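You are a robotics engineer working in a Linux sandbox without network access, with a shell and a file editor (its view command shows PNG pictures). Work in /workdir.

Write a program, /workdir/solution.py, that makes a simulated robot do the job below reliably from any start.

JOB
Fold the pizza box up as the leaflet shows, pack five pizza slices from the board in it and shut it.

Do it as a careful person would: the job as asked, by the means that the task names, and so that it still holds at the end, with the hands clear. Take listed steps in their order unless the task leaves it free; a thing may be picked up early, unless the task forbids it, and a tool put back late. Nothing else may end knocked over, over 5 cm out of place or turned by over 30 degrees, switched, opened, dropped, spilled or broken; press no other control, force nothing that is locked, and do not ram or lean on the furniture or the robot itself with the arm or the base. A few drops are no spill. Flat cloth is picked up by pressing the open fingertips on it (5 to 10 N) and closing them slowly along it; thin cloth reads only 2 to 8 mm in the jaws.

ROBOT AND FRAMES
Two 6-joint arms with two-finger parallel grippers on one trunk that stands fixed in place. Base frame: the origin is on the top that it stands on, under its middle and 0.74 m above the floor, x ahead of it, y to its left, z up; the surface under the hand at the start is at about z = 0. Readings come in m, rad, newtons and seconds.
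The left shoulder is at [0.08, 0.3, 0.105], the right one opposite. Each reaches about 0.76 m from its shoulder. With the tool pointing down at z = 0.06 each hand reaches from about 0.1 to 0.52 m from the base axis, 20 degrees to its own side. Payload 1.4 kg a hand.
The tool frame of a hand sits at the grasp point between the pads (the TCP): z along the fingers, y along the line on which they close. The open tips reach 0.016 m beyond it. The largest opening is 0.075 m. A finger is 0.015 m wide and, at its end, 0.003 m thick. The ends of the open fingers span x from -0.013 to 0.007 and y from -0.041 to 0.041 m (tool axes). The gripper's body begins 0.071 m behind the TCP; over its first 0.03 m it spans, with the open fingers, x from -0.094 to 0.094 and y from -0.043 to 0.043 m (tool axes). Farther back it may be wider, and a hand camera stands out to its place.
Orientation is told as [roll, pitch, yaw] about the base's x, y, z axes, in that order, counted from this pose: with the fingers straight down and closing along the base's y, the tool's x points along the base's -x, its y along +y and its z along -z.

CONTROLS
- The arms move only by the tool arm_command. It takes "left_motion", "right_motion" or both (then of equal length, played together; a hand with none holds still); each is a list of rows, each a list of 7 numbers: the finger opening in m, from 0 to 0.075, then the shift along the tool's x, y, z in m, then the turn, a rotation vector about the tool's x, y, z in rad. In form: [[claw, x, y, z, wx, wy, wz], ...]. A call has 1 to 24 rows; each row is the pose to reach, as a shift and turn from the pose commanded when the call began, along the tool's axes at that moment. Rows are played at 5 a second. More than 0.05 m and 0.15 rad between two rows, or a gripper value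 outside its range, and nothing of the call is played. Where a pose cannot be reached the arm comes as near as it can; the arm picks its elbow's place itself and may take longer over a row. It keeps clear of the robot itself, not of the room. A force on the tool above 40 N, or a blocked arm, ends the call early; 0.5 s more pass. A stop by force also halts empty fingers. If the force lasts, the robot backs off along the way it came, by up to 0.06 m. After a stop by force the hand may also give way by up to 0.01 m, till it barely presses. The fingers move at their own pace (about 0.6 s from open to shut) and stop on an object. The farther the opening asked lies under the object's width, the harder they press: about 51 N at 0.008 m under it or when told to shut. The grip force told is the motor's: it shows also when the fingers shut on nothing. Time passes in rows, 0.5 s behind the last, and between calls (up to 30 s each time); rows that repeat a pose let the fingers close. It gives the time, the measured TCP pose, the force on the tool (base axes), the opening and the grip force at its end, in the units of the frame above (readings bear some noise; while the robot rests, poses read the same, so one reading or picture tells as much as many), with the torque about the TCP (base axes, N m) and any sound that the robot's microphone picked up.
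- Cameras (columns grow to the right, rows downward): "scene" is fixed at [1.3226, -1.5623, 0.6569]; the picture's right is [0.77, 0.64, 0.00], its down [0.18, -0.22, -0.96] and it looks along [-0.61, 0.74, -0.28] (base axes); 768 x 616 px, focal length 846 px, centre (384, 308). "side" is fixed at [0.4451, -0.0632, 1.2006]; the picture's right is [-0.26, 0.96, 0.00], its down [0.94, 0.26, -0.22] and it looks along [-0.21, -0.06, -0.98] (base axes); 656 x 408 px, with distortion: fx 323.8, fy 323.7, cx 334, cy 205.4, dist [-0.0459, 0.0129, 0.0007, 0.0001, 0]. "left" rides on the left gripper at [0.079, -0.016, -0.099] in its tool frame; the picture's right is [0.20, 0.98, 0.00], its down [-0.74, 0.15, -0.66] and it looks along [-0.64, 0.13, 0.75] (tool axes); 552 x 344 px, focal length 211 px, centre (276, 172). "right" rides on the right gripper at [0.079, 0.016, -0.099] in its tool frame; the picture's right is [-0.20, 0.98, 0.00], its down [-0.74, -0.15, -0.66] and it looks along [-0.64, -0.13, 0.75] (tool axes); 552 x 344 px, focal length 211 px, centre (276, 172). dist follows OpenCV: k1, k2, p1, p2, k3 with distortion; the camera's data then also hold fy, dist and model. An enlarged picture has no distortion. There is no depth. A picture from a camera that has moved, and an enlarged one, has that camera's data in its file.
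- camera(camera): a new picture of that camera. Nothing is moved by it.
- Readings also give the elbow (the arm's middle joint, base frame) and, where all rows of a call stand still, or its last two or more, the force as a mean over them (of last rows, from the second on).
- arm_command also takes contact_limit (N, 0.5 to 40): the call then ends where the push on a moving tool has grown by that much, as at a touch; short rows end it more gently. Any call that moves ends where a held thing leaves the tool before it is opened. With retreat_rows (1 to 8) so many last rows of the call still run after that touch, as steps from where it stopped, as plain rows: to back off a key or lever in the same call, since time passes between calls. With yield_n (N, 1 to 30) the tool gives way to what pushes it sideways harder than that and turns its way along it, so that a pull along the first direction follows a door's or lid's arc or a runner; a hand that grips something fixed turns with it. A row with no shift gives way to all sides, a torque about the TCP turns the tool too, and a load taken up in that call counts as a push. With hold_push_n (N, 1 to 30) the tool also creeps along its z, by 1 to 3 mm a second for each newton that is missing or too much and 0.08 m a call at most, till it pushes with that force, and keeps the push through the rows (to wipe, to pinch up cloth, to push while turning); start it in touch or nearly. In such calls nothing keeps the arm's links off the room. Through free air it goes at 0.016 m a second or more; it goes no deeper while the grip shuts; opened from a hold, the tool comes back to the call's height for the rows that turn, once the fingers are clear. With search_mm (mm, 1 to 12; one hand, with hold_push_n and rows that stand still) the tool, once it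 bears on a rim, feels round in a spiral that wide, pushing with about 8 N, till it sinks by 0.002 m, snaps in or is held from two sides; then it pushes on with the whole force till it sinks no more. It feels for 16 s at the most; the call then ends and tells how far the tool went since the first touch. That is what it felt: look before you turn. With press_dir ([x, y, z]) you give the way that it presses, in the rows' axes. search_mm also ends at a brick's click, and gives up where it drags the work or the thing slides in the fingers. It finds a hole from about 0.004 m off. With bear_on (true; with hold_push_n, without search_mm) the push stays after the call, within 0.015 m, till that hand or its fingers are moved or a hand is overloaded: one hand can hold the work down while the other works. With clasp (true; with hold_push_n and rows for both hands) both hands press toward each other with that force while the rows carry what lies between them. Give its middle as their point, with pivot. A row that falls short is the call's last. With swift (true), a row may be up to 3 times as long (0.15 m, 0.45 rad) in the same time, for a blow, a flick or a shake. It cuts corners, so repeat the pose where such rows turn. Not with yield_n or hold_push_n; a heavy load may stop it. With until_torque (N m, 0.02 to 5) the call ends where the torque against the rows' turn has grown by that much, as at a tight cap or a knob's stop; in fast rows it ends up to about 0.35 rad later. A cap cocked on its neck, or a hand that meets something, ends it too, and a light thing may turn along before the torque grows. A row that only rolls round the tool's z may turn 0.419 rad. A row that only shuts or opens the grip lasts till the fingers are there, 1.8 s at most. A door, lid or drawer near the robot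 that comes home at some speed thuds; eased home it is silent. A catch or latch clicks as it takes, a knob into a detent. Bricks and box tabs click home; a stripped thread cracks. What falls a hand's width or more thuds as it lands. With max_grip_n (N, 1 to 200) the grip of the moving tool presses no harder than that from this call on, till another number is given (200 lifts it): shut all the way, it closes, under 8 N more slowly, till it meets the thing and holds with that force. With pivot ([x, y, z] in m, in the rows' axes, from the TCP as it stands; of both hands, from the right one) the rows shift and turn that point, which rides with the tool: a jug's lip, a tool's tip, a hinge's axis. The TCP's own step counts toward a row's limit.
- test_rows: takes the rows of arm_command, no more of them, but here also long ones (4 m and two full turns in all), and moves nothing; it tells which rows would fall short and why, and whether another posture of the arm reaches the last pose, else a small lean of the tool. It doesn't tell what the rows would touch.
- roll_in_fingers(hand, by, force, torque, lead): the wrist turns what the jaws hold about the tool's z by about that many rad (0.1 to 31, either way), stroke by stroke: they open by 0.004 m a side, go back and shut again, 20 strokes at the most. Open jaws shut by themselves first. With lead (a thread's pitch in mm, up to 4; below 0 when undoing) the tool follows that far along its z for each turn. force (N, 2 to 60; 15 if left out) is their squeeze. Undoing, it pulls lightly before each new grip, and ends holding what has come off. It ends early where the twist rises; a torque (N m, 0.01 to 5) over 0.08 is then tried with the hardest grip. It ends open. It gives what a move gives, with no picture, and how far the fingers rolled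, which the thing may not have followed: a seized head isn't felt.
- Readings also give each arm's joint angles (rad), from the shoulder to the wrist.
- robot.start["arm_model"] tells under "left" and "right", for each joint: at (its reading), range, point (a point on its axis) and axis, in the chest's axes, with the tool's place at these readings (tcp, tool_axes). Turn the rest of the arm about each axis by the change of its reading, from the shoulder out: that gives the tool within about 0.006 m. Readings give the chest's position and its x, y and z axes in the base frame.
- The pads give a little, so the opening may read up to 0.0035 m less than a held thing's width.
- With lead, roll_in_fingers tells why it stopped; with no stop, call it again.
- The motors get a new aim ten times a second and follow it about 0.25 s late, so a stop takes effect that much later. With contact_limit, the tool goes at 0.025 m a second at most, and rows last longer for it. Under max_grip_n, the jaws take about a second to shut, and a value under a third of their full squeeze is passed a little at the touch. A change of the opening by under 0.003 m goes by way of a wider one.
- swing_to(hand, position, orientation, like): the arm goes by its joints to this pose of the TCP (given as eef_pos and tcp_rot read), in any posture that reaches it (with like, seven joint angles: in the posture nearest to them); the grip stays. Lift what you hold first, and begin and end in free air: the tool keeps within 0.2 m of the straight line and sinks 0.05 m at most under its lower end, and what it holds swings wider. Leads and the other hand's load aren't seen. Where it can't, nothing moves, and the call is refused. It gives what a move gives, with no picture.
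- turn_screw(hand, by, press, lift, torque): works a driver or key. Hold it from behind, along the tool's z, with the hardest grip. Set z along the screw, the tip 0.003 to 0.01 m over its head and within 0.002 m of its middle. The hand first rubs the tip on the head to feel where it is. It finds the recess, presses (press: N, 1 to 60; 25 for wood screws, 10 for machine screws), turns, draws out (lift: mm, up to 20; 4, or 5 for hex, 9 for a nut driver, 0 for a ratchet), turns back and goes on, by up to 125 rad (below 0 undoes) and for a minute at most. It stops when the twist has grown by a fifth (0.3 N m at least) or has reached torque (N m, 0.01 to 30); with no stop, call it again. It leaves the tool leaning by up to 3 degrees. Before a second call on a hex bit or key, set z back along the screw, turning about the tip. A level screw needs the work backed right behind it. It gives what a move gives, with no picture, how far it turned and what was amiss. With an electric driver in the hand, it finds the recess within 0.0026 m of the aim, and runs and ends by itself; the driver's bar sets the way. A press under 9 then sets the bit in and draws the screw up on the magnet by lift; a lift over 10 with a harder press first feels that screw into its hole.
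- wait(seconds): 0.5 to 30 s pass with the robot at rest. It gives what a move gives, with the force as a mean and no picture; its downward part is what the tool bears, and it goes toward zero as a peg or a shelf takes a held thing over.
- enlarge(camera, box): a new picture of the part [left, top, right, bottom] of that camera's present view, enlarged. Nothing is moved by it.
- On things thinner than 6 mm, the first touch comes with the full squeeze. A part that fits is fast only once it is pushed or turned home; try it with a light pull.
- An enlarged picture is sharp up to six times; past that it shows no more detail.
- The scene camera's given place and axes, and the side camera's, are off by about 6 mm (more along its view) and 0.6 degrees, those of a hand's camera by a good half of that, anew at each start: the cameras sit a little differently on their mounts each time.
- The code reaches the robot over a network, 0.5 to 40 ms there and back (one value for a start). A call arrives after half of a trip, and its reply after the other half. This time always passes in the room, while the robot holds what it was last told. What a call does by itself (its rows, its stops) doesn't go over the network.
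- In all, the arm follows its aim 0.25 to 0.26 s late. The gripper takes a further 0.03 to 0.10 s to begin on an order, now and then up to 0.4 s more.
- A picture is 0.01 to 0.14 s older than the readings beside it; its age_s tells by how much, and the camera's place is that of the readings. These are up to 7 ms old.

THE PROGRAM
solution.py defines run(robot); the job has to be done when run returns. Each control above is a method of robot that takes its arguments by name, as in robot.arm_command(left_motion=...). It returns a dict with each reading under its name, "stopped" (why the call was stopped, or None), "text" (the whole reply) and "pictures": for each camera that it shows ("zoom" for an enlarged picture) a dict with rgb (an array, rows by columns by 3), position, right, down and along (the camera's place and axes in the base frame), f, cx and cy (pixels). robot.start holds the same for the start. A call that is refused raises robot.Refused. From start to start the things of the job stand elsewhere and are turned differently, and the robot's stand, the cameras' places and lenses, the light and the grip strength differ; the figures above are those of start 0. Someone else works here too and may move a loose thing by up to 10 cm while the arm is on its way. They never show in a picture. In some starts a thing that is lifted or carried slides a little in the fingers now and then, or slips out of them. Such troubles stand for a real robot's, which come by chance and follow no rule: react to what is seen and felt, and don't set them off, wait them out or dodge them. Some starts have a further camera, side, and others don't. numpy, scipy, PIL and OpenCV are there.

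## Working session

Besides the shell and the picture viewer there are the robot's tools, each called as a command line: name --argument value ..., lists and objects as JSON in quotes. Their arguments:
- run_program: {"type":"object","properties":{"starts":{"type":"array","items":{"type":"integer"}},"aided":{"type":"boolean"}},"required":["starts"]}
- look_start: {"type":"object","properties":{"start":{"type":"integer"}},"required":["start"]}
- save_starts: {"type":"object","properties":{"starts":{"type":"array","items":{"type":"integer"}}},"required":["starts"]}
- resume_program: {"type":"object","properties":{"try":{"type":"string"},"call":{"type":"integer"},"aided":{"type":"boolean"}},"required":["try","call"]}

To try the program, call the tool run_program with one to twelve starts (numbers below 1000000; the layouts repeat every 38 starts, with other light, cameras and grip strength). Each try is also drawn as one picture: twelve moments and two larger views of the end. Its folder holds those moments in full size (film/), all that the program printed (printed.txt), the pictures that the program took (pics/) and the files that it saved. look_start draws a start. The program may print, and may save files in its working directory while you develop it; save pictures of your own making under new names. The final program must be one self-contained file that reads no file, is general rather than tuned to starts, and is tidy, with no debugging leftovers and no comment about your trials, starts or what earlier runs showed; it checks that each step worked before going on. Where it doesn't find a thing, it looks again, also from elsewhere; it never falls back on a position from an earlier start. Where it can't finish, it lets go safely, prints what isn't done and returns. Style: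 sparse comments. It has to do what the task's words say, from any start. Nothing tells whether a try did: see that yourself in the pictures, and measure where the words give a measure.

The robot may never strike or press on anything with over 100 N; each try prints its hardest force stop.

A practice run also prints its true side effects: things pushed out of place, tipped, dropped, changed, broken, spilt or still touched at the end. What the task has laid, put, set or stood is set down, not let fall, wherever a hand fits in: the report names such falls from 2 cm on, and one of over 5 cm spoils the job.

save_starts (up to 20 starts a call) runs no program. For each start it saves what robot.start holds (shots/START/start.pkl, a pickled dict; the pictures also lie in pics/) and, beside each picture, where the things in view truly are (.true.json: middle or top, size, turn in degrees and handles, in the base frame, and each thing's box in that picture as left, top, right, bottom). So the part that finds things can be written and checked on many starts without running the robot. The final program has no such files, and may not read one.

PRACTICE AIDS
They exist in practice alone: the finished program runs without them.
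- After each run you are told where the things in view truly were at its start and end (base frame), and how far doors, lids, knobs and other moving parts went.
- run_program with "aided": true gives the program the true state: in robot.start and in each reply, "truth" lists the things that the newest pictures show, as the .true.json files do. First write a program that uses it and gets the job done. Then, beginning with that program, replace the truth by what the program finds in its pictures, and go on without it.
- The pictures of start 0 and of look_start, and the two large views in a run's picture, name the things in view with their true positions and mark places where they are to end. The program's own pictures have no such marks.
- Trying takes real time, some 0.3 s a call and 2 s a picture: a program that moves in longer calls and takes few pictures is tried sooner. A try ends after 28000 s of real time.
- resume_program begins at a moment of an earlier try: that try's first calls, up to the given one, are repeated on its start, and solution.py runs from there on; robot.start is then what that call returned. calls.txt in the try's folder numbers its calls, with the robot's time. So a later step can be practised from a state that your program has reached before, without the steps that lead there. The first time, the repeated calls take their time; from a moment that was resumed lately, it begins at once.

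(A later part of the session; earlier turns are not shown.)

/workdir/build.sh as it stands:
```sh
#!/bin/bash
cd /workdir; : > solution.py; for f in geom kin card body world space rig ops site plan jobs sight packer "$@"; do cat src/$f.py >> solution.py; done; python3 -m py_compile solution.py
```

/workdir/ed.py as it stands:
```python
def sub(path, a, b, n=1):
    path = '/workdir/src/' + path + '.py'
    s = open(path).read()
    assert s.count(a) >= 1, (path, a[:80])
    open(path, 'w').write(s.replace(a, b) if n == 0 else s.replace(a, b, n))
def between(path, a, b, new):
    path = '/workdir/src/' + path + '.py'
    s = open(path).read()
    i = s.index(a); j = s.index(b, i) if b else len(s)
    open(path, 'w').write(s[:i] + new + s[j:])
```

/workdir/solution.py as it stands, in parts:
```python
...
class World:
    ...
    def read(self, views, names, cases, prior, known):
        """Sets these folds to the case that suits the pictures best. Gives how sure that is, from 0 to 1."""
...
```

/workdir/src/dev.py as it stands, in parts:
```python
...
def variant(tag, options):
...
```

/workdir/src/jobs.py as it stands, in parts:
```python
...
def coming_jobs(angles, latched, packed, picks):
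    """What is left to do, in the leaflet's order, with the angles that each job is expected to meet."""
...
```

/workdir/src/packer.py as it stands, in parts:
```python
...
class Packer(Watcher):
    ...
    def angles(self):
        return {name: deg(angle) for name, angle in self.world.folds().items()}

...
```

```bash
cd /workdir && cat src/packer.py && cat src/e18.py
```

```text
EYE, GAZE = vec(0.079, 0, -0.099), vec(-0.31, 0, 0.95)
SIGHTS = [(roll, turn(Y, -rad(lean)) @ turn(X, rad(side)) @ turn(Z, rad(roll)) @ DOWN)
          for roll in range(-100, 101, 25) for lean in (-15, 0, 12, 24, 36) for side in (-20, 0, 20)]


SURVEYS = [((0.4, 0.5, 50), (0.42, 0.24, 0), (0.3, 0.05, -75)), ((0.15, 0.6, 75), (0.58, 0.35, 0), (0.5, 0.0, -50), (0.15, 0.12, -100))]
PORTIONS = len(BERTHS)
ATTEMPTS = {'pry': 18, 'press': 8, 'flatten': 3, 'trim': 2, 'crack': 8, 'tuck': 4, 'raise': 8, 'lock': 8, 'shut': 8, 'drag': 40}


class Stuck(Exception):
    """The work can't go on."""


class Watcher(Hands):
    """Keeps track of the box and the pizza with the cameras."""

    def peer(self, hand, target, distance, roll=0, tilt=20):
        """Takes the hand's camera to where it sees the target past the fingers, and gives its picture, or None."""
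        w, chain = self.world, self.world.chain[hand]
        facing = turn(Z, math.atan2(*(target[:2] - chain.base)[::-1]))
        options = [(abs(r - roll) / 60 + abs(deg(math.acos(-(R @ GAZE)[2])) - tilt) / 40 + 3 * (k - 1),
                    pose(target - facing @ R @ (k * distance * GAZE + EYE), facing @ R)) for r, R in SIGHTS for k in (1, 1.25, 1.5)]
        cost, Ts = (np.array(a) for a in zip(*options))
        q, room = w.reach(hand, Ts)
        things = Space([TABLE_SLAB] + card_slabs(w.box(), w.folds()) + self.site.slabs(), POST_BALLS)
        clear = ((i, balls) for i in [i for i in np.argsort(cost) if room[i] > 0.15][:40] for balls in [arm_balls(chain, q[i], OPEN)]
                 for free in [things.clearance(balls)] if free.min() > 0.003 and free[:len(HAND_BALLS)].min() > 0.03)
        for i, balls in itertools.islice(clear, 4):
            try:
                self.make_room(other(hand), balls)
                if self.route(hand, Step(Ts[i], OPEN), effort=15):
                    self.travel(hand, Step(Ts[i], OPEN))
                    return self.view(hand)
            except Snag:
                return self.recover()

    def nearest(self, point):
        return sorted(HANDS, key=lambda hand: abs(np.linalg.norm(self.world.chain[hand].base - point[:2]) - 0.3))

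    def glances(self, target, distance, hands):
        """Pictures of a spot from one place after another."""
        for hand, roll, farther in ((0, 0, 1), (0, 60, 1.2), (1, 0, 1.2), (0, -60, 1), (1, -50, 1.4)):
            view = self.peer(hands[hand], target, distance * farther, roll * (1 if hands[hand] == 'left' else -1), 15)
            if view:
                yield view

    def fixed_views(self, around, half):
        return [self.view(camera, around, half) for camera in self.fixed]

    def survey(self, spots):
        views = self.fixed_views((0.3, 0.22, 0), 0.45) + self.fixed_views((0.3, -0.22, 0), 0.45)
        for hand, s in zip(HANDS, (1, -1)):
            views += [self.peer(hand, vec(x, s * y, 0), 0.38, s * roll, 30) for x, y, roll in spots]
        return [view for view in views if view]

    def get_bearings(self):
        """Finds the blank, learns the errors of arms and cameras on it, and finds the pizza and the table."""
        w, views = self.world, [View(camera, picture, self.now) for camera, picture in self.robot.start['pictures'].items()]
        for spots in SURVEYS:
            views += self.survey(spots)
            if find_blank(w, views):
                break
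        else:
            raise Stuck('the box was not found')
        self.find_pizza(views)
        spots = apply(w.box(), [(u, v, 0) for u in (-0.13, 0.08) for v in (-0.09, 0.09)])
        for hand in self.nearest(w.x)[::-1]:
            order = np.argsort(np.abs(np.linalg.norm(spots[:, :2] - w.chain[hand].base, axis=1) - 0.3))
            for spot, roll, tilt in zip(spots[order[[0, 1, 0, 2]]], (0, 75, -75, 0), (20, 25, 25, 42)):
                view = self.peer(hand, spot, 0.21, roll, tilt)
                settle(w, [view] if view else [])
        self.find_pizza()
        self.site.table, self.site.half = find_table(w, views, self.site.board)
        self.look(None, [w.folds()], [])

    def pizza_views(self):
        middle = self.site.board[:3, 3]
        if np.linalg.norm(middle) < 2:
            for k, view in enumerate(self.glances(middle, 0.32, self.nearest(middle))):
                yield [view] + self.fixed_views(middle, 0.4) * (k == 1)
        for spots in SURVEYS:
            yield self.survey(spots)

    def find_pizza(self, views=()):
        """Looks the board over, and then farther afield, till all slices that aren't packed are found. Gives their number."""
        site, seen, sightings = self.site, [], []
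        for batch in itertools.chain([views] * bool(views), self.pizza_views()):
            seen += batch
            sightings += [(worth * (0.6 if view.camera == 'scene' else 1), T, view) for view in batch
                          for worth, T in find_slices(self.world, view, vec(0.3, 0), 0.8, BOARD[2])]
            places = [T[:3, 3] for _, T in distinct([s[:2] for s in sightings])]
            if places or np.linalg.norm(site.board[:3, 3]) < 2:
                near = site.board[:3, 3] if np.linalg.norm(site.board[:3, 3]) < 2 else np.median(places, 0)
                site.board = find_board(self.world, seen, near)
            found = [s for worth, T, view in sightings for s in ([(worth, T)] if outside(site.board, BOARD, T[:3, 3]) < 0 else
                                                                 find_slices(self.world, view, T[:3, 3], 0.07, 0.002))]
            site.slices = [T for _, T in distinct(found) if self.berth_of(T) not in range(self.packed)]
            if len(site.slices) + self.packed >= PORTIONS:
                break
        if not site.slices and self.packed < PORTIONS:
            raise Stuck('no more pizza was found')
        count, site.slices = len(site.slices), site.slices[:PORTIONS - self.packed]
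        return count

    def berth_of(self, T):
        """The number of the place in the box that this slice lies in, if any."""
        T = inv(self.world.box()) @ T
        off = np.abs(np.array(BERTHS)[:, 1] - T[1, 3])
        if off.min() < 0.023 and abs(T[0, 3]) < 0.03 and abs(T[0, 1]) > 0.85:
            return off.argmin()

    def slices_in_box(self, view):
        box = self.world.box()
        return [s for s in find_slices(self.world, view, box[:3, 3], 0.17, THICK) if outside(box, vec(0.079, 0.126), s[1][:3, 3]) < 0]

    def check_packed(self, hand):
        """Counts the slice just laid, unless it is seen to lie astray or outside the box."""
        found, berths, target = [], [], apply(self.world.box(), (0, BERTHS[self.packed][1] * 0.7, 0.02))
        for view in itertools.chain([self.view(hand)], itertools.islice(self.glances(target, 0.22, (hand, other(hand))), 2)):
            found = distinct(found + self.slices_in_box(view))
            berths = [self.berth_of(T) for _, T in found]
            if self.packed in berths:
                self.packed += 1
                return
        if any(berth not in range(self.packed) and self.picks(T) for berth, (_, T) in zip(berths, found)):
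            raise Snag('the slice lies astray')
        self.packed += 1
        if self.packed + self.find_pizza() > PORTIONS:
            self.packed -= 1
            raise Snag('the slice was left behind')

    def check_slice(self, hand, piece):
        found = [T for _, T in find_slices(self.world, self.view(hand), piece[:3, 3], 0.1, piece[2, 3])
                 if gap(T, piece)[0] < 0.026 and abs(T[:3, 1] @ piece[:3, 1]) > 0.95]
        if not found:
            raise Snag('the slice is not where it was')
        return found[0] @ flat_pose(0, 0, math.pi * (found[0][:3, 1] @ piece[:3, 1] < 0))

    def check_box(self, hand):
        w, views = self.world, [self.view(hand)]
        before = w.box()
        if best_of(w, views, [(0, 0.003, NAMES)])[1] < 25:
            views += self.fixed_views(before[:3, 3] + 0.03 * Z, 0.3)
            if not best_of(w, views, [(0, 0.003, NAMES)])[0]:
                raise Snag('the box is not where it was')
        if gap(before, w.box())[0] > 0.015:
            raise Snag('the box has moved')
        return w.box()

    def lid_views(self):
        return [self.view(hand) for hand in HANDS] + self.fixed_views(self.world.box()[:3, 3] + 0.06 * Z, 0.28)

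    def follow_box(self):
        views, before = self.lid_views(), self.world.state()
        if best_of(self.world, views, [(0, shift, NAMES) for shift in (0.005, 0.012, 0.025)])[1] < 100:
            self.world.restore(before)

    def lid_down(self, angles):
        back, lid = (deg(self.world.fold(name)) for name in ('back', 'lid'))
        return abs(back - angles['back']) < 15 and back + lid > angles['back'] + angles['lid'] - 7.5

    def sees_lid(self, hoped, otherwise):
        """Whether the pictures show the lid down at the hoped angles rather than at the other ones."""
        w, views, fits = self.world, self.lid_views(), []
        before = w.state(views)
        for angles in (otherwise, hoped):
            w.restore(before)
            w.bend(angles, 0.05)
            if angles is hoped:
                w.bend({'back': hoped['back']}, 0.012)
            merit = best_of(w, views, [(0, shift, NAMES) for shift in (0.004, 0.008, 0.015)])[1]
            fits.append((merit * (self.lid_down(hoped) == (angles is hoped)), w.state()))
        down = bool(fits[1][0] > 1.3 * fits[0][0] + 180)
        w.restore(fits[down][1])
        return down

    def look(self, hand, likely, doubtful):
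        """Brings the estimate of the box up to date, with more pictures till the doubtful folds are sure."""
        w = self.world
        for name, angle in w.folds().items():
            if not (name in LOCKED and locked(w.folds())):
                w.assume(w.index(name), angle, 0.06 if name in ('back', 'lid') and w.fold('back') + w.fold('lid') > 0.15 else 0.03 * (abs(angle) > 0.02))

        def middle(names):
            frames = w.frames()
            return np.mean([apply(frames[NAMES.index(name)], (*PANELS[name]['outline'].mean(0), 0)) for name in names], 0)

        views = [self.view(hand)] * bool(hand) + self.fixed_views(middle(['base', 'back', *doubtful[:1]]), 0.3) if hand else []
        target = middle(['base', *doubtful[:1] * 2])
        hands = (hand, other(hand)) if hand else self.nearest(target)
        before, more = w.state(), self.glances(target, 0.22, hands)
        for attempt in range(5):
            sure = study(w, views[-5:], likely, doubtful, attempt > 0) if views else None
            if sure is None and attempt == 3 and best_of(w, views[-3:], [(move, 0.03, NAMES) for move in FAR_ABOUT])[1] > 100:
                before = w.state()
                sure = study(w, views[-5:], likely, doubtful)
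            if sure is not None and (attempt >= 3 or all(s > 0.85 for names, s in sure.items() if set(names) & set(doubtful))):
                return
            views += itertools.islice(more, 1)
            if sure is None and attempt == 1:
                views += self.fixed_views(target, 0.45)
            w.restore(before)
        raise Stuck('the box was lost from sight')

    def recover(self, busy=None, top=0.0):
        """Puts back a slice that is still held, opens both hands and backs them off the work, the busy one to this height."""
        if self.carrying and self.width(self.carrying) > 0.025:
            with contextlib.suppress(Snag):
                self.put_back()
        for hand in sorted(HANDS, key=lambda h: h == self.holding):
            T, jaw = self.tool(hand), min(OPEN, self.width(hand) + 0.02)
            back = -0.035 * T[:3, 2] + 0.025 * Z
            rise = (top - apply(T, (0, 0, TIP))[2]) * (hand == busy)
            if rise > 0 or hand == self.holding or self.space(hand).clearance(self.balls(hand))[:FINGERS].min() < 0.012:
                self.rebase(hand, jaw)
                with contextlib.suppress(Snag):
                    self.move(hand, Step(T, jaw))
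                    self.move(hand, *[Step(shifted(T, d), jaw) for d in (back, back + max(0, rise - back[2]) * Z)], max_grip_n=200)
        self.holding = self.carrying = None


class Packer(Watcher):
    """Decides what is to do next, does it, and looks at what came of it."""

    def __init__(self, robot):
        super().__init__(robot)
        self.attempts, self.setbacks = collections.Counter(), collections.Counter()
        self.pick_lists = {}
        self.latched = self.stocked = self.closed = False

    def angles(self):
        return {name: deg(angle) for name, angle in self.world.folds().items()}

    def spent(self, job):
        return self.attempts[job.name] >= ATTEMPTS.get(job.name[0], 8) or self.cramped[job.name] > (0 if job.optional else 4)

    def picks_of(self, piece):
        key = (len(self.site.slices), piece.tobytes())
        if key not in self.pick_lists or any(pick[1] is not piece for pick in self.pick_lists[key].values()):
            self.pick_lists[key] = self.picks(piece)
        return self.pick_lists[key]

    def jobs(self):
        self.site.slices.sort(key=lambda T: (T[2, 3] > 0.006 or not self.picks_of(T), not handy(self.picks_of(T)), -len(self.picks_of(T))))
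        picks = [self.picks_of(T) for T in self.site.slices]
        picks[1:] = [pick if handy(pick) else {(self.nearest(T[:3, 3])[0], 0): None} for pick, T in zip(picks[1:], self.site.slices[1:])]
        jobs = coming_jobs(self.angles(), self.latched, self.packed, picks)
        for job in jobs:
            if not self.cramped[job.name] and self.attempts[job.name] < 2:
                job.holds = job.holds[:1]
        return [job for job in jobs if not (job.optional and self.spent(job))]

    def work(self):
        while not self.closed:
            jobs = self.jobs()
            if jobs[0].rank >= 6 and self.packed < PORTIONS and not (self.stocked and self.site.slices):
                self.let_go()
                self.find_pizza()
                self.stocked = True
                continue
            if jobs[0].rank == 6 and not handy(jobs[0].picks) and self.attempts['shift', self.packed] < 3:
                self.shift_slice()
                continue
            ready = [job for job in ready_jobs(jobs) if not self.spent(job)]
            if not ready or self.attempts['drag', 'box'] >= ATTEMPTS['drag']:
                raise Stuck('the step "%s %s" did not succeed' % jobs[0].name)
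            choice = self.choose([job for job in ready if self.setbacks[job.name] < 3])
            if choice:
                self.attempt(*choice)
            else:
                self.move_box(jobs, ready)

    def attempt(self, job, hand, way, *how):
        (verb, panel), before, snagged = job.name, self.world.folds(), False
        self.attempts[job.name] += 1
        self.clicks = 0
        try:
            self.perform(job, hand, way, *how)
            if job.picks:
                self.check_packed(hand)
        except Snag:
            snagged, self.stocked = True, False
            self.recover(hand, way.sweep[:, 2].max(initial=0.05) + 0.015)
        if verb == 'shut' and not snagged and self.sees_lid(SHUT, {'back': 43, 'lid': 48, 'flap': deg(before['flap'])}):
            self.closed = True
            return
        doubtful = {'slice': [], 'lid': ['lid'] + ['flap'] * (verb == 'shut')}.get(panel, [panel])
        doubtful += ['side' + panel[-1]] * (kind(panel) in ('ear', 'heel')) + ['side+', 'ear+', 'side-', 'ear-'] * (verb == 'lock')
        if verb == 'lock' and self.clicks >= 2:
            self.latched, doubtful = True, []
            self.world.latch()
        if snagged or not job.picks:
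            hoped = {**before, **{name: rad(a) for name, a in job.after.items()}}
            self.look(hand, [before, self.world.folds(), hoped], doubtful)
        self.closed = verb == 'shut' and not snagged and self.lid_down(SHUT)
        self.latched |= bool(verb == 'lock' and locked(before) and locked(self.world.folds()))
        chain = next((names for names in CHAINS if panel in names), ())
        gain = sum(self.world.fold(name) - before[name] for name in chain)
        if (snagged if job.picks else gain < rad(3) or verb in ('lock', 'shut')):
            self.tries[job.name] += 1
            self.setbacks[job.name] += 1

    def shift_slice(self):
        self.attempts['shift', self.packed] += 1
        try:
            self.bring_nearer(self.site.slices[0])
            self.stocked = False
        except NoPlace:
            self.attempts['shift', self.packed] += 3
        except Snag:
            self.stocked = False
            self.recover()

    def move_box(self, jobs, ready):
        before, shun = self.world.folds(), any(self.setbacks[job.name] >= 3 for job in ready)
        self.attempts['drag', 'box'] += 1
        self.setbacks.clear()
        try:
            self.look(self.relocate(jobs, ready, shun), [before], [])
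        except NoPlace:
            self.cramped.update(job.name for job in ready if not shun)
            if self.cramped[ready[0].name] == 2:
                self.look(None, [before], [job.name[1] for job in ready if job.name[1] in FOLDS] + ['lid'])
        except Snag:
            self.recover()
            self.look(None, [before], ['side+', 'side-'] * (not self.latched))


def run(robot):
    packer = Packer(robot)
    try:
        packer.get_bearings()
        packer.work()
        print('The box is folded, packed and shut.')
    except (Stuck, Snag) as reason:
        print(f'Not done: {reason}; {packer.packed} of {PORTIONS} slices are packed.')
    with contextlib.suppress(Snag):
        packer.let_go()
    packer.recover()


@hook(Hands, 'drag')
def _(old, self, hand, grip, places, free):
    log('   to', hand[0], 'floor' * int(on_floor(grip)), ints(places[-1] * [1e3, 1e3, 57.3]))
    return old(self, hand, grip, places, free)


@hook(Packer, 'work')
def _(old, self):
    if OPT.get('floor'):
        jobs = self.jobs()
        self.move_box(jobs, ready_jobs(jobs))
    old(self)


@hook(Hands, 'play')
def _(old, self, hand, move, box, vigour):
    if OPT.get('abort') and self.job_name[0] == 'lock' and isinstance(move, Until) and len(move.runs) > 6:
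        if OPT.pop('abort') == 'pinch':
            s = move.steps[0]
            old(self, hand, Move(Step(shifted(s.T, -0.001 * X), 0.011), rest=4), box, vigour)
        raise Snag('FORCED')
    old(self, hand, move, box, vigour)


def run(robot):
    OPT['limit'] = 1700
    variant('e36', [dict(abort='fold'), dict(no_side=1), dict(), dict(no_side=1, abort='pinch')])
    logged_run(robot)
```

```bash
cd /workdir && cat src/jobs.py
```

```text
BASE_SPOTS = [(u, v) for u in (-0.045, 0, 0.04) for v in (-0.07, 0, 0.07)]
LOCK_SPOTS = [(u, v) for u in (-0.048, -0.03, -0.005) for v in (-0.08, -0.04, 0, 0.04, 0.08)]
FLAT_SPOTS = BASE_SPOTS + [(u, v) for u in (-0.18, -0.105, 0.105, 0.155) for v in (-0.06, 0, 0.06)]


def crease_ways(make, name, *options):
    return lambda: [make(name, s, flip, *args) for s in PLACES[kind(name)] for flip in (1, -1) for args in options]


def pry_ways(name, now):
    return crease_ways(lever, name, *[(now, dip) for dip in ((3.3, 2.4, 4.2) if now < 4 else (3.3,))])


def press_ways(name, now, top):
    return crease_ways(press_over, name, *[(now, top, roll) for roll in (32, 40, 48)])


def ear_ways(name, side, now, tops):
    def make():
        ways = [tuck(name, flip, pitch, side, now, tops[0] + {'ear': -6, 'heel': 8}[kind(name)]) for flip in (1, -1) for pitch in (0, 20, -20) if now >= 40]
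        for flip, lean, top in itertools.product((1, -1), (0, 15, -15), tops):
            ways.append(turn_ear(name, flip, lean, side, now, top))
            ways[-1].cost += (tops[0] - top) / 40
        return ways
    return make


def front_ways(make, front, curl, *leans):
    return lambda: [make(s, flip, front, curl, *lean) for s in PLACES['inner'] for flip in (1, -1) for lean in itertools.product(*leans)]


def slice_ways(berth, picks):
    return lambda: [lay_slice(berth, pitch, flip, hands) for pitch in PITCHES for flip in (1, -1)
                    for hands in [[hand for hand in HANDS if (hand, pitch) in picks]] if hands]


def lid_ways(now):
    return lambda: [raise_lid(wing, flip, now, top, pitches) for wing in ('wing+', 'wing-') for flip, top, pitches in (
        (1, 95, (0, 55)), (1, 85, (0, 45)), (1, 85, (20, 45)), (1, 65, (0, 25)), (1, 65, (-15, 25)), (1, 65, (20, 25)),
        (-1, 65, (0, 50)), (-1, 65, (20, 50)))]


def shut_ways(rest, flap):
    return lambda: [shut_lid(s, flip, rest, flap, tilts, lean) for s in (0, 0.03, -0.03, 0.06, -0.06) for flip in (1, -1)
                    for tilts in ((28, 25, 31), (25, 10, 27)) for lean in (0, 12, 25, -15)]


def coming_jobs(angles, latched, packed, picks):
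    """What is left to do, in the leaflet's order, with the angles that each job is expected to meet."""
    a, jobs = dict(angles), []

    def add(name, rank, make, busy, *holds, **after):
        jobs.append(Job(name, rank, a, after, make, busy, holds, optional=name[0] in ('flatten', 'tuck', 'trim') or name == ('raise', 'lid')))
        a.update(after)

    def raise_panel(name, rank, busy, enough, square=0, top=170):
        if a[name] < 33:
            add(('pry', name), rank, pry_ways(name, a[name]), busy, **{name: 45})
        if a[name] < enough:
            add(('press', name), rank, press_ways(name, a[name], top), busy, **{name: 76})
        if a[name] < square:
            add(('flatten', name), rank, crease_ways(flatten, name, (a[name], 171)), busy, **{name: 91})

    def turn_in(name, rank, enough, spots):
        side, top = 'side' + name[-1], {'ear': 156, 'heel': 161}[kind(name)]
        if a[name] < 40:
            add(('crack', name), rank, ear_ways(name, a[side], a[name], (top, 120, 90)), [side, name], spots, **{name: 55})
        if a[name] < enough:
            add(('tuck', name), rank, ear_ways(name, a[side], a[name], (top + 4 * (a[name] > 0.95 * enough),)), [side, name], spots, **{name: 87})

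    wall, top = ['front', 'rim', 'inner', 'ear+', 'ear-'], ['back', 'lid', 'flap', 'wing+', 'wing-']
    curl, lid = a['rim'] + a['inner'], (a['back'], a['lid']) if a['back'] + a['lid'] >= 12 else (a['back'] + a['lid'], 0)
    if not latched:
        for s in '+-':
            if max(a['ear' + s], a['heel' + s]) < 25:
                raise_panel('side' + s, 0, [n + s for n in ('side', 'ear', 'heel')], 60, 80)
        for name, enough in (('ear+', 79), ('ear-', 79), ('heel+', 84), ('heel-', 84)):
            turn_in(name, 1, enough, FLAT_SPOTS if a['front'] < 5 else BASE_SPOTS)
        if a['front'] < (38 if curl > CURLED else 26):
            if a['front'] < 5 and curl < 17:
                add(('pry', 'inner'), 2, pry_ways('inner', curl), wall[:3], rim=22)
            add(('raise', 'front'), 3, front_ways(raise_front, a['front'], a['rim'] + a['inner'], (30, 20)), wall,
                [p for p in BASE_SPOTS if p[0] >= 0], front=38, rim=25)
        add(('lock', 'front'), 3, front_ways(lock_front, a['front'], a['rim'] + a['inner'], (20, 8), (0, 14, -14, 26, -26)), wall,
            'side', LOCK_SPOTS, **dict.fromkeys(wall + ['side+', 'side-'], 90))
    if sum(lid) < 12:
        a.update(back=0, lid=0)
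        for name in ('wing+', 'wing-'):
            raise_panel(name, 4, [name], 58, 87)
        # The flap is left short of square, so that it wedges the lid shut; it comes last, as the work on the wings bends it back.
        raise_panel('flap', 4.5, ['flap'], 58, top=146)
        if a['flap'] < 69:
            add(('trim', 'flap'), 4.5, press_ways('flap', a['flap'], 148), ['flap'], flap=78)
    if lid[0] < 12:
        # A rear ear that has sprung out would block the back wall.
        for name in ('heel+', 'heel-'):
            turn_in(name, 4.8, 82, BASE_SPOTS)
        add(('raise', 'lid'), 5, lid_ways(lid), top, [p for p in BASE_SPOTS if p[0] <= 0], back=25)
    for berth, pick in enumerate(picks, packed):
        jobs.append(Job((f'pack{berth}', 'slice'), 6, a, {}, slice_ways(berth, pick), picks=pick))
    add(('shut', 'lid'), 7, shut_ways((a['back'], a['lid']), np.clip(a['flap'], 55, 85)), top + ['front', 'rim', 'inner'], 'stop', back=43, lid=40)
    return jobs


def ready_jobs(jobs):
    first = {}
    for job in jobs:
        if job.rank == jobs[0].rank:
            first.setdefault(job.name[1], job)
    return list(first.values())
```

```bash
cd /workdir && grep -n "coming_jobs" src/*.py *.py | grep -v "^solution" | head; python3 - <<'E'
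from ed import *
sub('jobs', "def coming_jobs(angles, latched, packed, picks):", "def coming_jobs(angles, latched, packed, picks, reached):")
sub('jobs', "        if a[name] < square:\n", "        if min(reached[name], a[name] + 4) < square:\n")
sub('jobs', '''with the angles that each job is expected to meet."""''', '''with the angles that each job is expected to meet.

    A panel that has once reached its angle may read a little less without being pressed again."""''')
sub('packer', "        jobs = coming_jobs(self.angles(), self.latched, self.packed, picks)\n",
 "        self.reached = {name: max(angle, self.reached.get(name, 0)) for name, angle in self.angles().items()}\n        jobs = coming_jobs(self.angles(), self.latched, self.packed, picks, self.reached)\n")
sub('packer', "        self.pick_lists = {}\n", "        self.pick_lists, self.reached = {}, {}\n")
sub('e18', "variant('e36', [dict(abort='fold'), dict(no_side=1), dict(), dict(no_side=1, abort='pinch')])", "variant('e37', [dict(), dict(no_side=1)])")
E
grep -n "square" src/jobs.py; cat fk.sh; cat src/dev.py | head -80
```

```text
src/jobs.py:50:def coming_jobs(angles, latched, packed, picks):
src/packer.py:250:        jobs = coming_jobs(self.angles(), self.latched, self.packed, picks)
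e_1.py:178:        jobs = coming_jobs(self.angles(), self.packed, picks)
edit51.py:148:between('jobs', "def shut_ways(", "def coming_jobs", '''def shut_ways(rest, flap):
t_a.py:5:jobs=coming_jobs(a,[]); job=jobs[0]; print(job.name,len(job.ways))
t_path.py:12:jobs=coming_jobs(true_angles()); c=g.choose(ready_jobs(jobs)); print(c[0].name,c[1],c[2].cost)
t_state.py:15:    jobs=coming_jobs(a,[]); c=g.choose(ready_jobs(jobs)); job,h,way=c[:3]; print(job.name,h,way.cost)
60:    def raise_panel(name, rank, busy, enough, square=0, top=170):
65:        if min(reached[name], a[name] + 4) < square:
94:        # The flap is left short of square, so that it wedges the lid shut; it comes last, as the work on the wings bends it back.
#!/bin/bash
for n in "$@"; do OMP_NUM_THREADS=1 timeout 900 python3 fake.py $n > f$n.txt 2>&1; done


import pickle, time, traceback
T0 = time.time()
OPT = {}
LOG = open('log.txt', 'w')
np.set_printoptions(suppress=True, precision=1, linewidth=200)
SHORT = {'front wall': 'front', 'wall top': 'rim', 'inner wall': 'inner', 'back wall': 'back', 'lid': 'lid', 'lid flap': 'flap',
         'left side': 'side-', 'right side': 'side+', 'left front ear': 'ear-', 'right front ear': 'ear+',
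         'left back ear': 'heel-', 'right back ear': 'heel+', 'left lid wing': 'wing-', 'right lid wing': 'wing+'}
TRUTH = dict(folds={}, seen=set(), box=None, slices=[], board=None)
RECORD, VIEWS, SHOWN, SAID, COUNT, FRESH, SNAP = [], [], {}, set(), [0], set(), set()


def log(*a):
    print(*a, file=LOG, flush=True)


def ints(a):
    return ','.join(f'{x:.0f}' for x in a)


def note(reply):
    if not reply.get('truth'):
        return
    TRUTH['seen'], TRUTH['slices'] = set(), []
    for t in reply['truth']:
        n = t['name'].replace('pizza box ', '')
        if n in SHORT:
            TRUTH['folds'][SHORT[n]] = t['now']; TRUTH['seen'].add(SHORT[n]); FRESH.add(SHORT[n])
        elif n == 'pizza box':
            TRUTH['box'] = t
        elif n == 'pizza slice':
            TRUTH['slices'].append(t)
        elif n == 'board':
            TRUTH['board'] = t


def hook(cls, name):
    def wrapper(f):
        old = getattr(cls, name)
        setattr(cls, name, lambda self, *a, **k: f(old, self, *a, **k))
    return wrapper


@hook(Rig, 'call')
def _(old, self, name, **args):
    if self.now['time'] > OPT.get('limit', 9999) and not OPT.get('over'):
        OPT['over'] = 1
        raise Stuck('OUT OF TIME')
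    r = old(self, name, **args)
    COUNT[0] += 1
    note(r)
    if 'left_eef_pos' in r:
        RECORD.append(dict(name=name, args=args, reply={k: v for k, v in r.items() if k not in ('pictures', 'text')}))
    if r.get('stopped'):
        log('   stopped:', r['stopped'][:110])
    for line in r['text'].split('\n'):
        if line.strip() and not line.startswith(('time', 'left_', 'right_', 'chest', 'truth', 'left joints allow', 'right joints allow')) and name not in ('camera', 'enlarge') and line[:40] not in SAID:
            log('   TEXT', line[:250])
            if 'short' not in line and 'sound' not in line and 'click' not in line and 'heard' not in line:
                SAID.add(line[:40])
    return r


def true_box():
    b = TRUTH['box']
    return flat_pose(b['centre'][0], b['centre'][1], rad(b['yaw'] - 90))


def true_slice(t):
    return pose(vec(*t['centre']) - 0.01 * Z, turn(Z, rad(t['yaw'])))


def box_error(w):
    if not TRUTH['box']:
        return ''
    return 'err ' + ints([*(w.x[:2] - true_box()[:2, 3]) * 1e3, deg(wrap(w.x[2] - yaw_of(true_box())))])
```

```bash
cd /workdir && ./build.sh dev e18 && python3 -c "import ast;ast.parse(open('solution.py').read())" && rm -rf old/src_054 && cp -r src old/src_054 && (timeout 200 ./fk.sh 6; tail -5 f6.txt)
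```

```text
pack3 slice l cost 0.4 t=550 cpu 0.1
nearer [565. 341.] [435. 329.] cpu 0.3
pack4 slice l cost 0.3 t=580 cpu 0.1
shut lid r cost 0.7 t=630 cpu 0.2
DONE 630 drags 7 cpu 83
```

run_program --starts '[155,162,158,164,166,168,169,171,172,174,175,177]' --aided true

```text
start 155: the program ran to its end; ended at 1070 s after 585 calls; force stops 0; side effects: none; picture: runs/054_start155/film.png
truly, at the start (base frame, m): pizza box middle [0.221, 0.09, 0.002], turned 133.0 degrees; pizza slice middle [0.424, 0.3, 0.022], turned 54.0 degrees; pizza box inside top [0.22, 0.089, 0.003], turned 133.0 degrees; pizza slice middle [0.613, 0.331, 0.022], turned 59.0 degrees; pizza slice middle [0.576, 0.264, 0.022], turned 56.0 degrees; pizza slice middle [0.534, 0.199, 0.022], turned 60.0 degrees; pizza slice middle [0.47, 0.369, 0.022], turned 61.0 degrees; board middle [0.512, 0.303, 0.006], turned 58.0 degrees; pizza box inner wall middle [0.338, 0.198, 0.002], turned to -0.0 degrees (shut 90.0, open 0.0); pizza box wall top middle [0.318, 0.18, 0.002], turned to -0.0 degrees (shut 90.0, open 0.0); pizza box front wall middle [0.297, 0.161, 0.002], turned to -0.0 degrees (shut 90.0, open 0.0); pizza box right front ear middle [0.195, 0.273, 0.002], turned to -0.0 degrees (shut 90.0, open 0.0); pizza box left front ear middle [0.401, 0.051, 0.002], turned to -0.0 degrees (shut 90.0, open 0.0); pizza box left back ear middle [0.248, -0.09, 0.002], turned to 0.0 degrees (shut 90.0, open 0.0); pizza box left lid wing middle [0.166, -0.152, 0.002], turned to 0.0 degrees (shut 90.0, open 0.0); pizza box left side middle [0.324, -0.02, 0.002], turned to 0.0 degrees (shut 90.0, open 0.0)
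truly, at the end (base frame, m): pizza box middle [0.264, 0.042, 0.002], turned -147.0 degrees; pizza slice middle [0.34, 0.088, 0.013], turned 33.0 degrees; pizza box inside top [0.265, 0.04, 0.003], turned -147.0 degrees; pizza slice middle [0.265, 0.04, 0.013], turned 33.0 degrees; pizza slice middle [0.229, 0.02, 0.013], turned 33.0 degrees; pizza slice middle [0.194, -0.003, 0.013], turned 33.0 degrees; pizza box lid middle [0.268, 0.036, 0.051], turned to 92.2 degrees (shut 90.0, open 0.0); pizza box wall top middle [0.223, 0.106, 0.051], turned to 81.2 degrees (shut 90.0, open 0.0); pizza box front wall middle [0.221, 0.109, 0.026], turned to 89.5 degrees (shut 90.0, open 0.0); pizza box lid flap middle [0.228, 0.099, 0.031], turned to 87.4 degrees (shut 90.0, open 0.0); pizza box inner wall middle [0.225, 0.103, 0.028], turned to 97.9 degrees (shut 90.0, open 0.0); pizza box left front ear middle [0.305, 0.158, 0.026], turned to 89.6 degrees (shut 90.0, open 0.0); pizza box back wall middle [0.308, -0.026, 0.026], turned to 87.4 degrees (shut 90.0, open 0.0); pizza box right front ear middle [0.141, 0.053, 0.026], turned to 89.6 degrees (shut 90.0, open 0.0); pizza box right lid wing middle [0.165, -0.027, 0.032], turned to 93.3 degrees (shut 90.0, open 0.0); pizza box left lid wing middle [0.369, 0.105, 0.032], turned to 89.6 degrees (shut 90.0, open 0.0)
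truly, parts that move: pizza box inner wall turns from 90 (shut) to 0 (open) degrees: -0 at the start, -0 to 110.5 on the way, 97.9 at the end; pizza box wall top turns from 90 (shut) to 0 (open) degrees: -0 at the start, -0.4 to 91.7 on the way, 81.2 at the end; pizza box front wall turns from 90 (shut) to 0 (open) degrees: -0 at the start, -0.4 to 90.8 on the way, 89.5 at the end; pizza box right front ear turns from 90 (shut) to 0 (open) degrees: -0 at the start, -12.1 to 155.2 on the way, 89.6 at the end; pizza box left front ear turns from 90 (shut) to 0 (open) degrees: -0 at the start, -8.8 to 155.8 on the way, 89.6 at the end; pizza box left back ear turns from 90 (shut) to 0 (open) degrees: 0 at the start, -9 to 170.5 on the way, 88.9 at the end; pizza box left lid wing turns from 90 (shut) to 0 (open) degrees: 0 at the start, 0 to 165.4 on the way, 89.6 at the end; pizza box left side turns from 90 (shut) to 0 (open) degrees: 0 at the start, -0.2 to 140.2 on the way, 90 at the end
The box is folded, packed and shut.

start 162: the program ran to its end; ended at 972 s after 543 calls; force stops 3, the hardest at 40 N; side effects: none; picture: runs/054_start162/film.png
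truly, at the start (base frame, m): pizza box middle [0.18, 0.054, 0.002], turned 136.0 degrees; pizza slice middle [0.528, 0.372, 0.022], turned 155.0 degrees; pizza box inside top [0.178, 0.053, 0.003], turned 136.0 degrees; pizza slice middle [0.599, 0.341, 0.022], turned 152.0 degrees; pizza slice middle [0.578, 0.186, 0.022], turned 150.0 degrees; pizza slice middle [0.667, 0.305, 0.022], turned 156.0 degrees; pizza slice middle [0.505, 0.225, 0.022], turned 157.0 degrees; board middle [0.566, 0.274, 0.006], turned 154.0 degrees; pizza box inner wall middle [0.289, 0.169, 0.002], turned to -0.0 degrees (shut 90.0, open 0.0); pizza box wall top middle [0.271, 0.149, 0.002], turned to -0.0 degrees (shut 90.0, open 0.0); pizza box front wall middle [0.251, 0.129, 0.002], turned to -0.0 degrees (shut 90.0, open 0.0); pizza box left back ear middle [0.218, -0.125, 0.002], turned to 0.0 degrees (shut 90.0, open 0.0); pizza box right front ear middle [0.143, 0.234, 0.002], turned to -0.0 degrees (shut 90.0, open 0.0); pizza box left side middle [0.289, -0.05, 0.002], turned to 0.0 degrees (shut 90.0, open 0.0); pizza box left lid wing middle [0.14, -0.192, 0.002], turned to 0.0 degrees (shut 90.0, open 0.0); pizza box left front ear middle [0.361, 0.026, 0.002], turned to -0.0 degrees (shut 90.0, open 0.0)
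truly, at the end (base frame, m): pizza box middle [0.277, 0.039, 0.002], turned -140.0 degrees; pizza slice middle [0.346, 0.091, 0.013], turned -140.0 degrees; pizza box inside top [0.278, 0.038, 0.003], turned -140.0 degrees; pizza slice middle [0.314, 0.065, 0.013], turned -140.0 degrees; pizza slice middle [0.283, 0.037, 0.013], turned -140.0 degrees; pizza slice middle [0.245, 0.01, 0.013], turned 40.0 degrees; pizza slice middle [0.213, -0.018, 0.013], turned 41.0 degrees; pizza box lid middle [0.281, 0.033, 0.052], turned to 91.6 degrees (shut 90.0, open 0.0); pizza box wall top middle [0.228, 0.097, 0.051], turned to 82.5 degrees (shut 90.0, open 0.0); pizza box front wall middle [0.225, 0.099, 0.026], turned to 89.5 degrees (shut 90.0, open 0.0); pizza box lid flap middle [0.233, 0.091, 0.033], turned to 87.9 degrees (shut 90.0, open 0.0); pizza box inner wall middle [0.23, 0.094, 0.027], turned to 96.5 degrees (shut 90.0, open 0.0); pizza box right front ear middle [0.153, 0.034, 0.026], turned to 89.6 degrees (shut 90.0, open 0.0); pizza box right lid wing middle [0.186, -0.043, 0.033], turned to 89.5 degrees (shut 90.0, open 0.0); pizza box right side middle [0.18, -0.043, 0.026], turned to 89.6 degrees (shut 90.0, open 0.0); pizza box back wall middle [0.328, -0.023, 0.026], turned to 87.3 degrees (shut 90.0, open 0.0)
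truly, parts that move: pizza box inner wall turns from 90 (shut) to 0 (open) degrees: -0 at the start, -0 to 110 on the way, 96.5 at the end; pizza box wall top turns from 90 (shut) to 0 (open) degrees: -0 at the start, -0 to 96.5 on the way, 82.5 at the end; pizza box front wall turns from 90 (shut) to 0 (open) degrees: -0 at the start, -0.1 to 90.6 on the way, 89.5 at the end; pizza box left back ear turns from 90 (shut) to 0 (open) degrees: 0 at the start, -10.3 to 163.5 on the way, 88.2 at the end; pizza box right front ear turns from 90 (shut) to 0 (open) degrees: -0 at the start, -8.9 to 154.6 on the way, 89.6 at the end; pizza box left side turns from 90 (shut) to 0 (open) degrees: 0 at the start, 0 to 140.8 on the way, 89.4 at the end; pizza box left lid wing turns from 90 (shut) to 0 (open) degrees: 0 at the start, 0 to 154.4 on the way, 89.4 at the end; pizza box left front ear turns from 90 (shut) to 0 (open) degrees: -0 at the start, -10.1 to 147.1 on the way, 89.6 at the end
The box is folded, packed and shut.

start 158: the program ran to its end; ended at 71 s after 37 calls; force stops 0; side effects: none; picture: runs/054_start158/film.png
truly, at the start (base frame, m): pizza box middle [0.224, 0.055, 0.002], turned 51.0 degrees; pizza slice middle [0.565, 0.341, 0.022], turned 60.0 degrees; pizza box inside top [0.223, 0.056, 0.003], turned 51.0 degrees; pizza slice middle [0.529, 0.273, 0.022], turned 57.0 degrees; pizza slice middle [0.376, 0.305, 0.022], turned 55.0 degrees; pizza slice middle [0.42, 0.376, 0.022], turned 62.0 degrees; pizza slice middle [0.488, 0.208, 0.022], turned 61.0 degrees; board middle [0.465, 0.311, 0.006], turned 59.0 degrees; pizza box right side middle [0.319, 0.173, 0.002], turned to 0.0 degrees (shut 90.0, open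 0.0); pizza box right back ear middle [0.238, 0.237, 0.002], turned to 0.0 degrees (shut 90.0, open 0.0); pizza box right front ear middle [0.4, 0.107, 0.002], turned to -0.0 degrees (shut 90.0, open 0.0); pizza box right lid wing middle [0.152, 0.293, 0.002], turned to 0.0 degrees (shut 90.0, open 0.0); pizza box left front ear middle [0.211, -0.129, 0.002], turned to -0.0 degrees (shut 90.0, open 0.0); pizza box inner wall middle [0.348, -0.045, 0.002], turned to -0.0 degrees (shut 90.0, open 0.0); pizza box wall top middle [0.327, -0.028, 0.002], turned to -0.0 degrees (shut 90.0, open 0.0); pizza box front wall middle [0.305, -0.01, 0.002], turned to -0.0 degrees (shut 90.0, open 0.0)
truly, at the end (base frame, m): pizza box middle [0.224, 0.055, 0.002], turned 51.0 degrees; pizza slice middle [0.565, 0.341, 0.022], turned 60.0 degrees; pizza box inside top [0.223, 0.056, 0.003], turned 51.0 degrees; pizza slice middle [0.529, 0.273, 0.022], turned 57.0 degrees; pizza slice middle [0.376, 0.305, 0.022], turned 55.0 degrees; pizza slice middle [0.42, 0.376, 0.022], turned 62.0 degrees; pizza slice middle [0.488, 0.208, 0.022], turned 61.0 degrees; pizza box right side middle [0.319, 0.173, 0.002], turned to 0.0 degrees (shut 90.0, open 0.0); pizza box right front ear middle [0.4, 0.107, 0.002], turned to -0.0 degrees (shut 90.0, open 0.0); board middle [0.465, 0.311, 0.006], turned 59.0 degrees; pizza box right back ear middle [0.238, 0.237, 0.002], turned to 0.0 degrees (shut 90.0, open 0.0); pizza box inner wall middle [0.348, -0.045, 0.002], turned to -0.0 degrees (shut 90.0, open 0.0); pizza box front wall middle [0.305, -0.01, 0.002], turned to -0.0 degrees (shut 90.0, open 0.0); pizza box wall top middle [0.327, -0.028, 0.002], turned to -0.0 degrees (shut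 90.0, open 0.0); pizza box back wall middle [0.143, 0.12, 0.002], turned to -0.0 degrees (shut 90.0, open 0.0); pizza box right lid wing middle [0.152, 0.293, 0.002], turned to 0.0 degrees (shut 90.0, open 0.0)
truly, parts that move: pizza box right side turns from 90 (shut) to 0 (open) degrees: 0 at the start, 0 to 0 on the way, 0 at the end; pizza box right back ear turns from 90 (shut) to 0 (open) degrees: 0 at the start, 0 to 0 on the way, 0 at the end; pizza box right front ear turns from 90 (shut) to 0 (open) degrees: -0 at the start, -0 to -0 on the way, -0 at the end; pizza box right lid wing turns from 90 (shut) to 0 (open) degrees: 0 at the start, 0 to 0 on the way, 0 at the end; pizza box left front ear turns from 90 (shut) to 0 (open) degrees: -0 at the start, -0 to -0 on the way, -0 at the end; pizza box inner wall turns from 90 (shut) to 0 (open) degrees: -0 at the start, -0 to -0 on the way, -0 at the end; pizza box wall top turns from 90 (shut) to 0 (open) degrees: -0 at the start, -0 to -0 on the way, -0 at the end; pizza box front wall turns from 90 (shut) to 0 (open) degrees: -0 at the start, -0 to -0 on the way, -0 at the end
Not done: the box was not found; 0 of 5 slices are packed.

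start 164: the program ran to its end; ended at 914 s after 504 calls; force stops 2, the hardest at 40 N; side effects: none; picture: runs/054_start164/film.png
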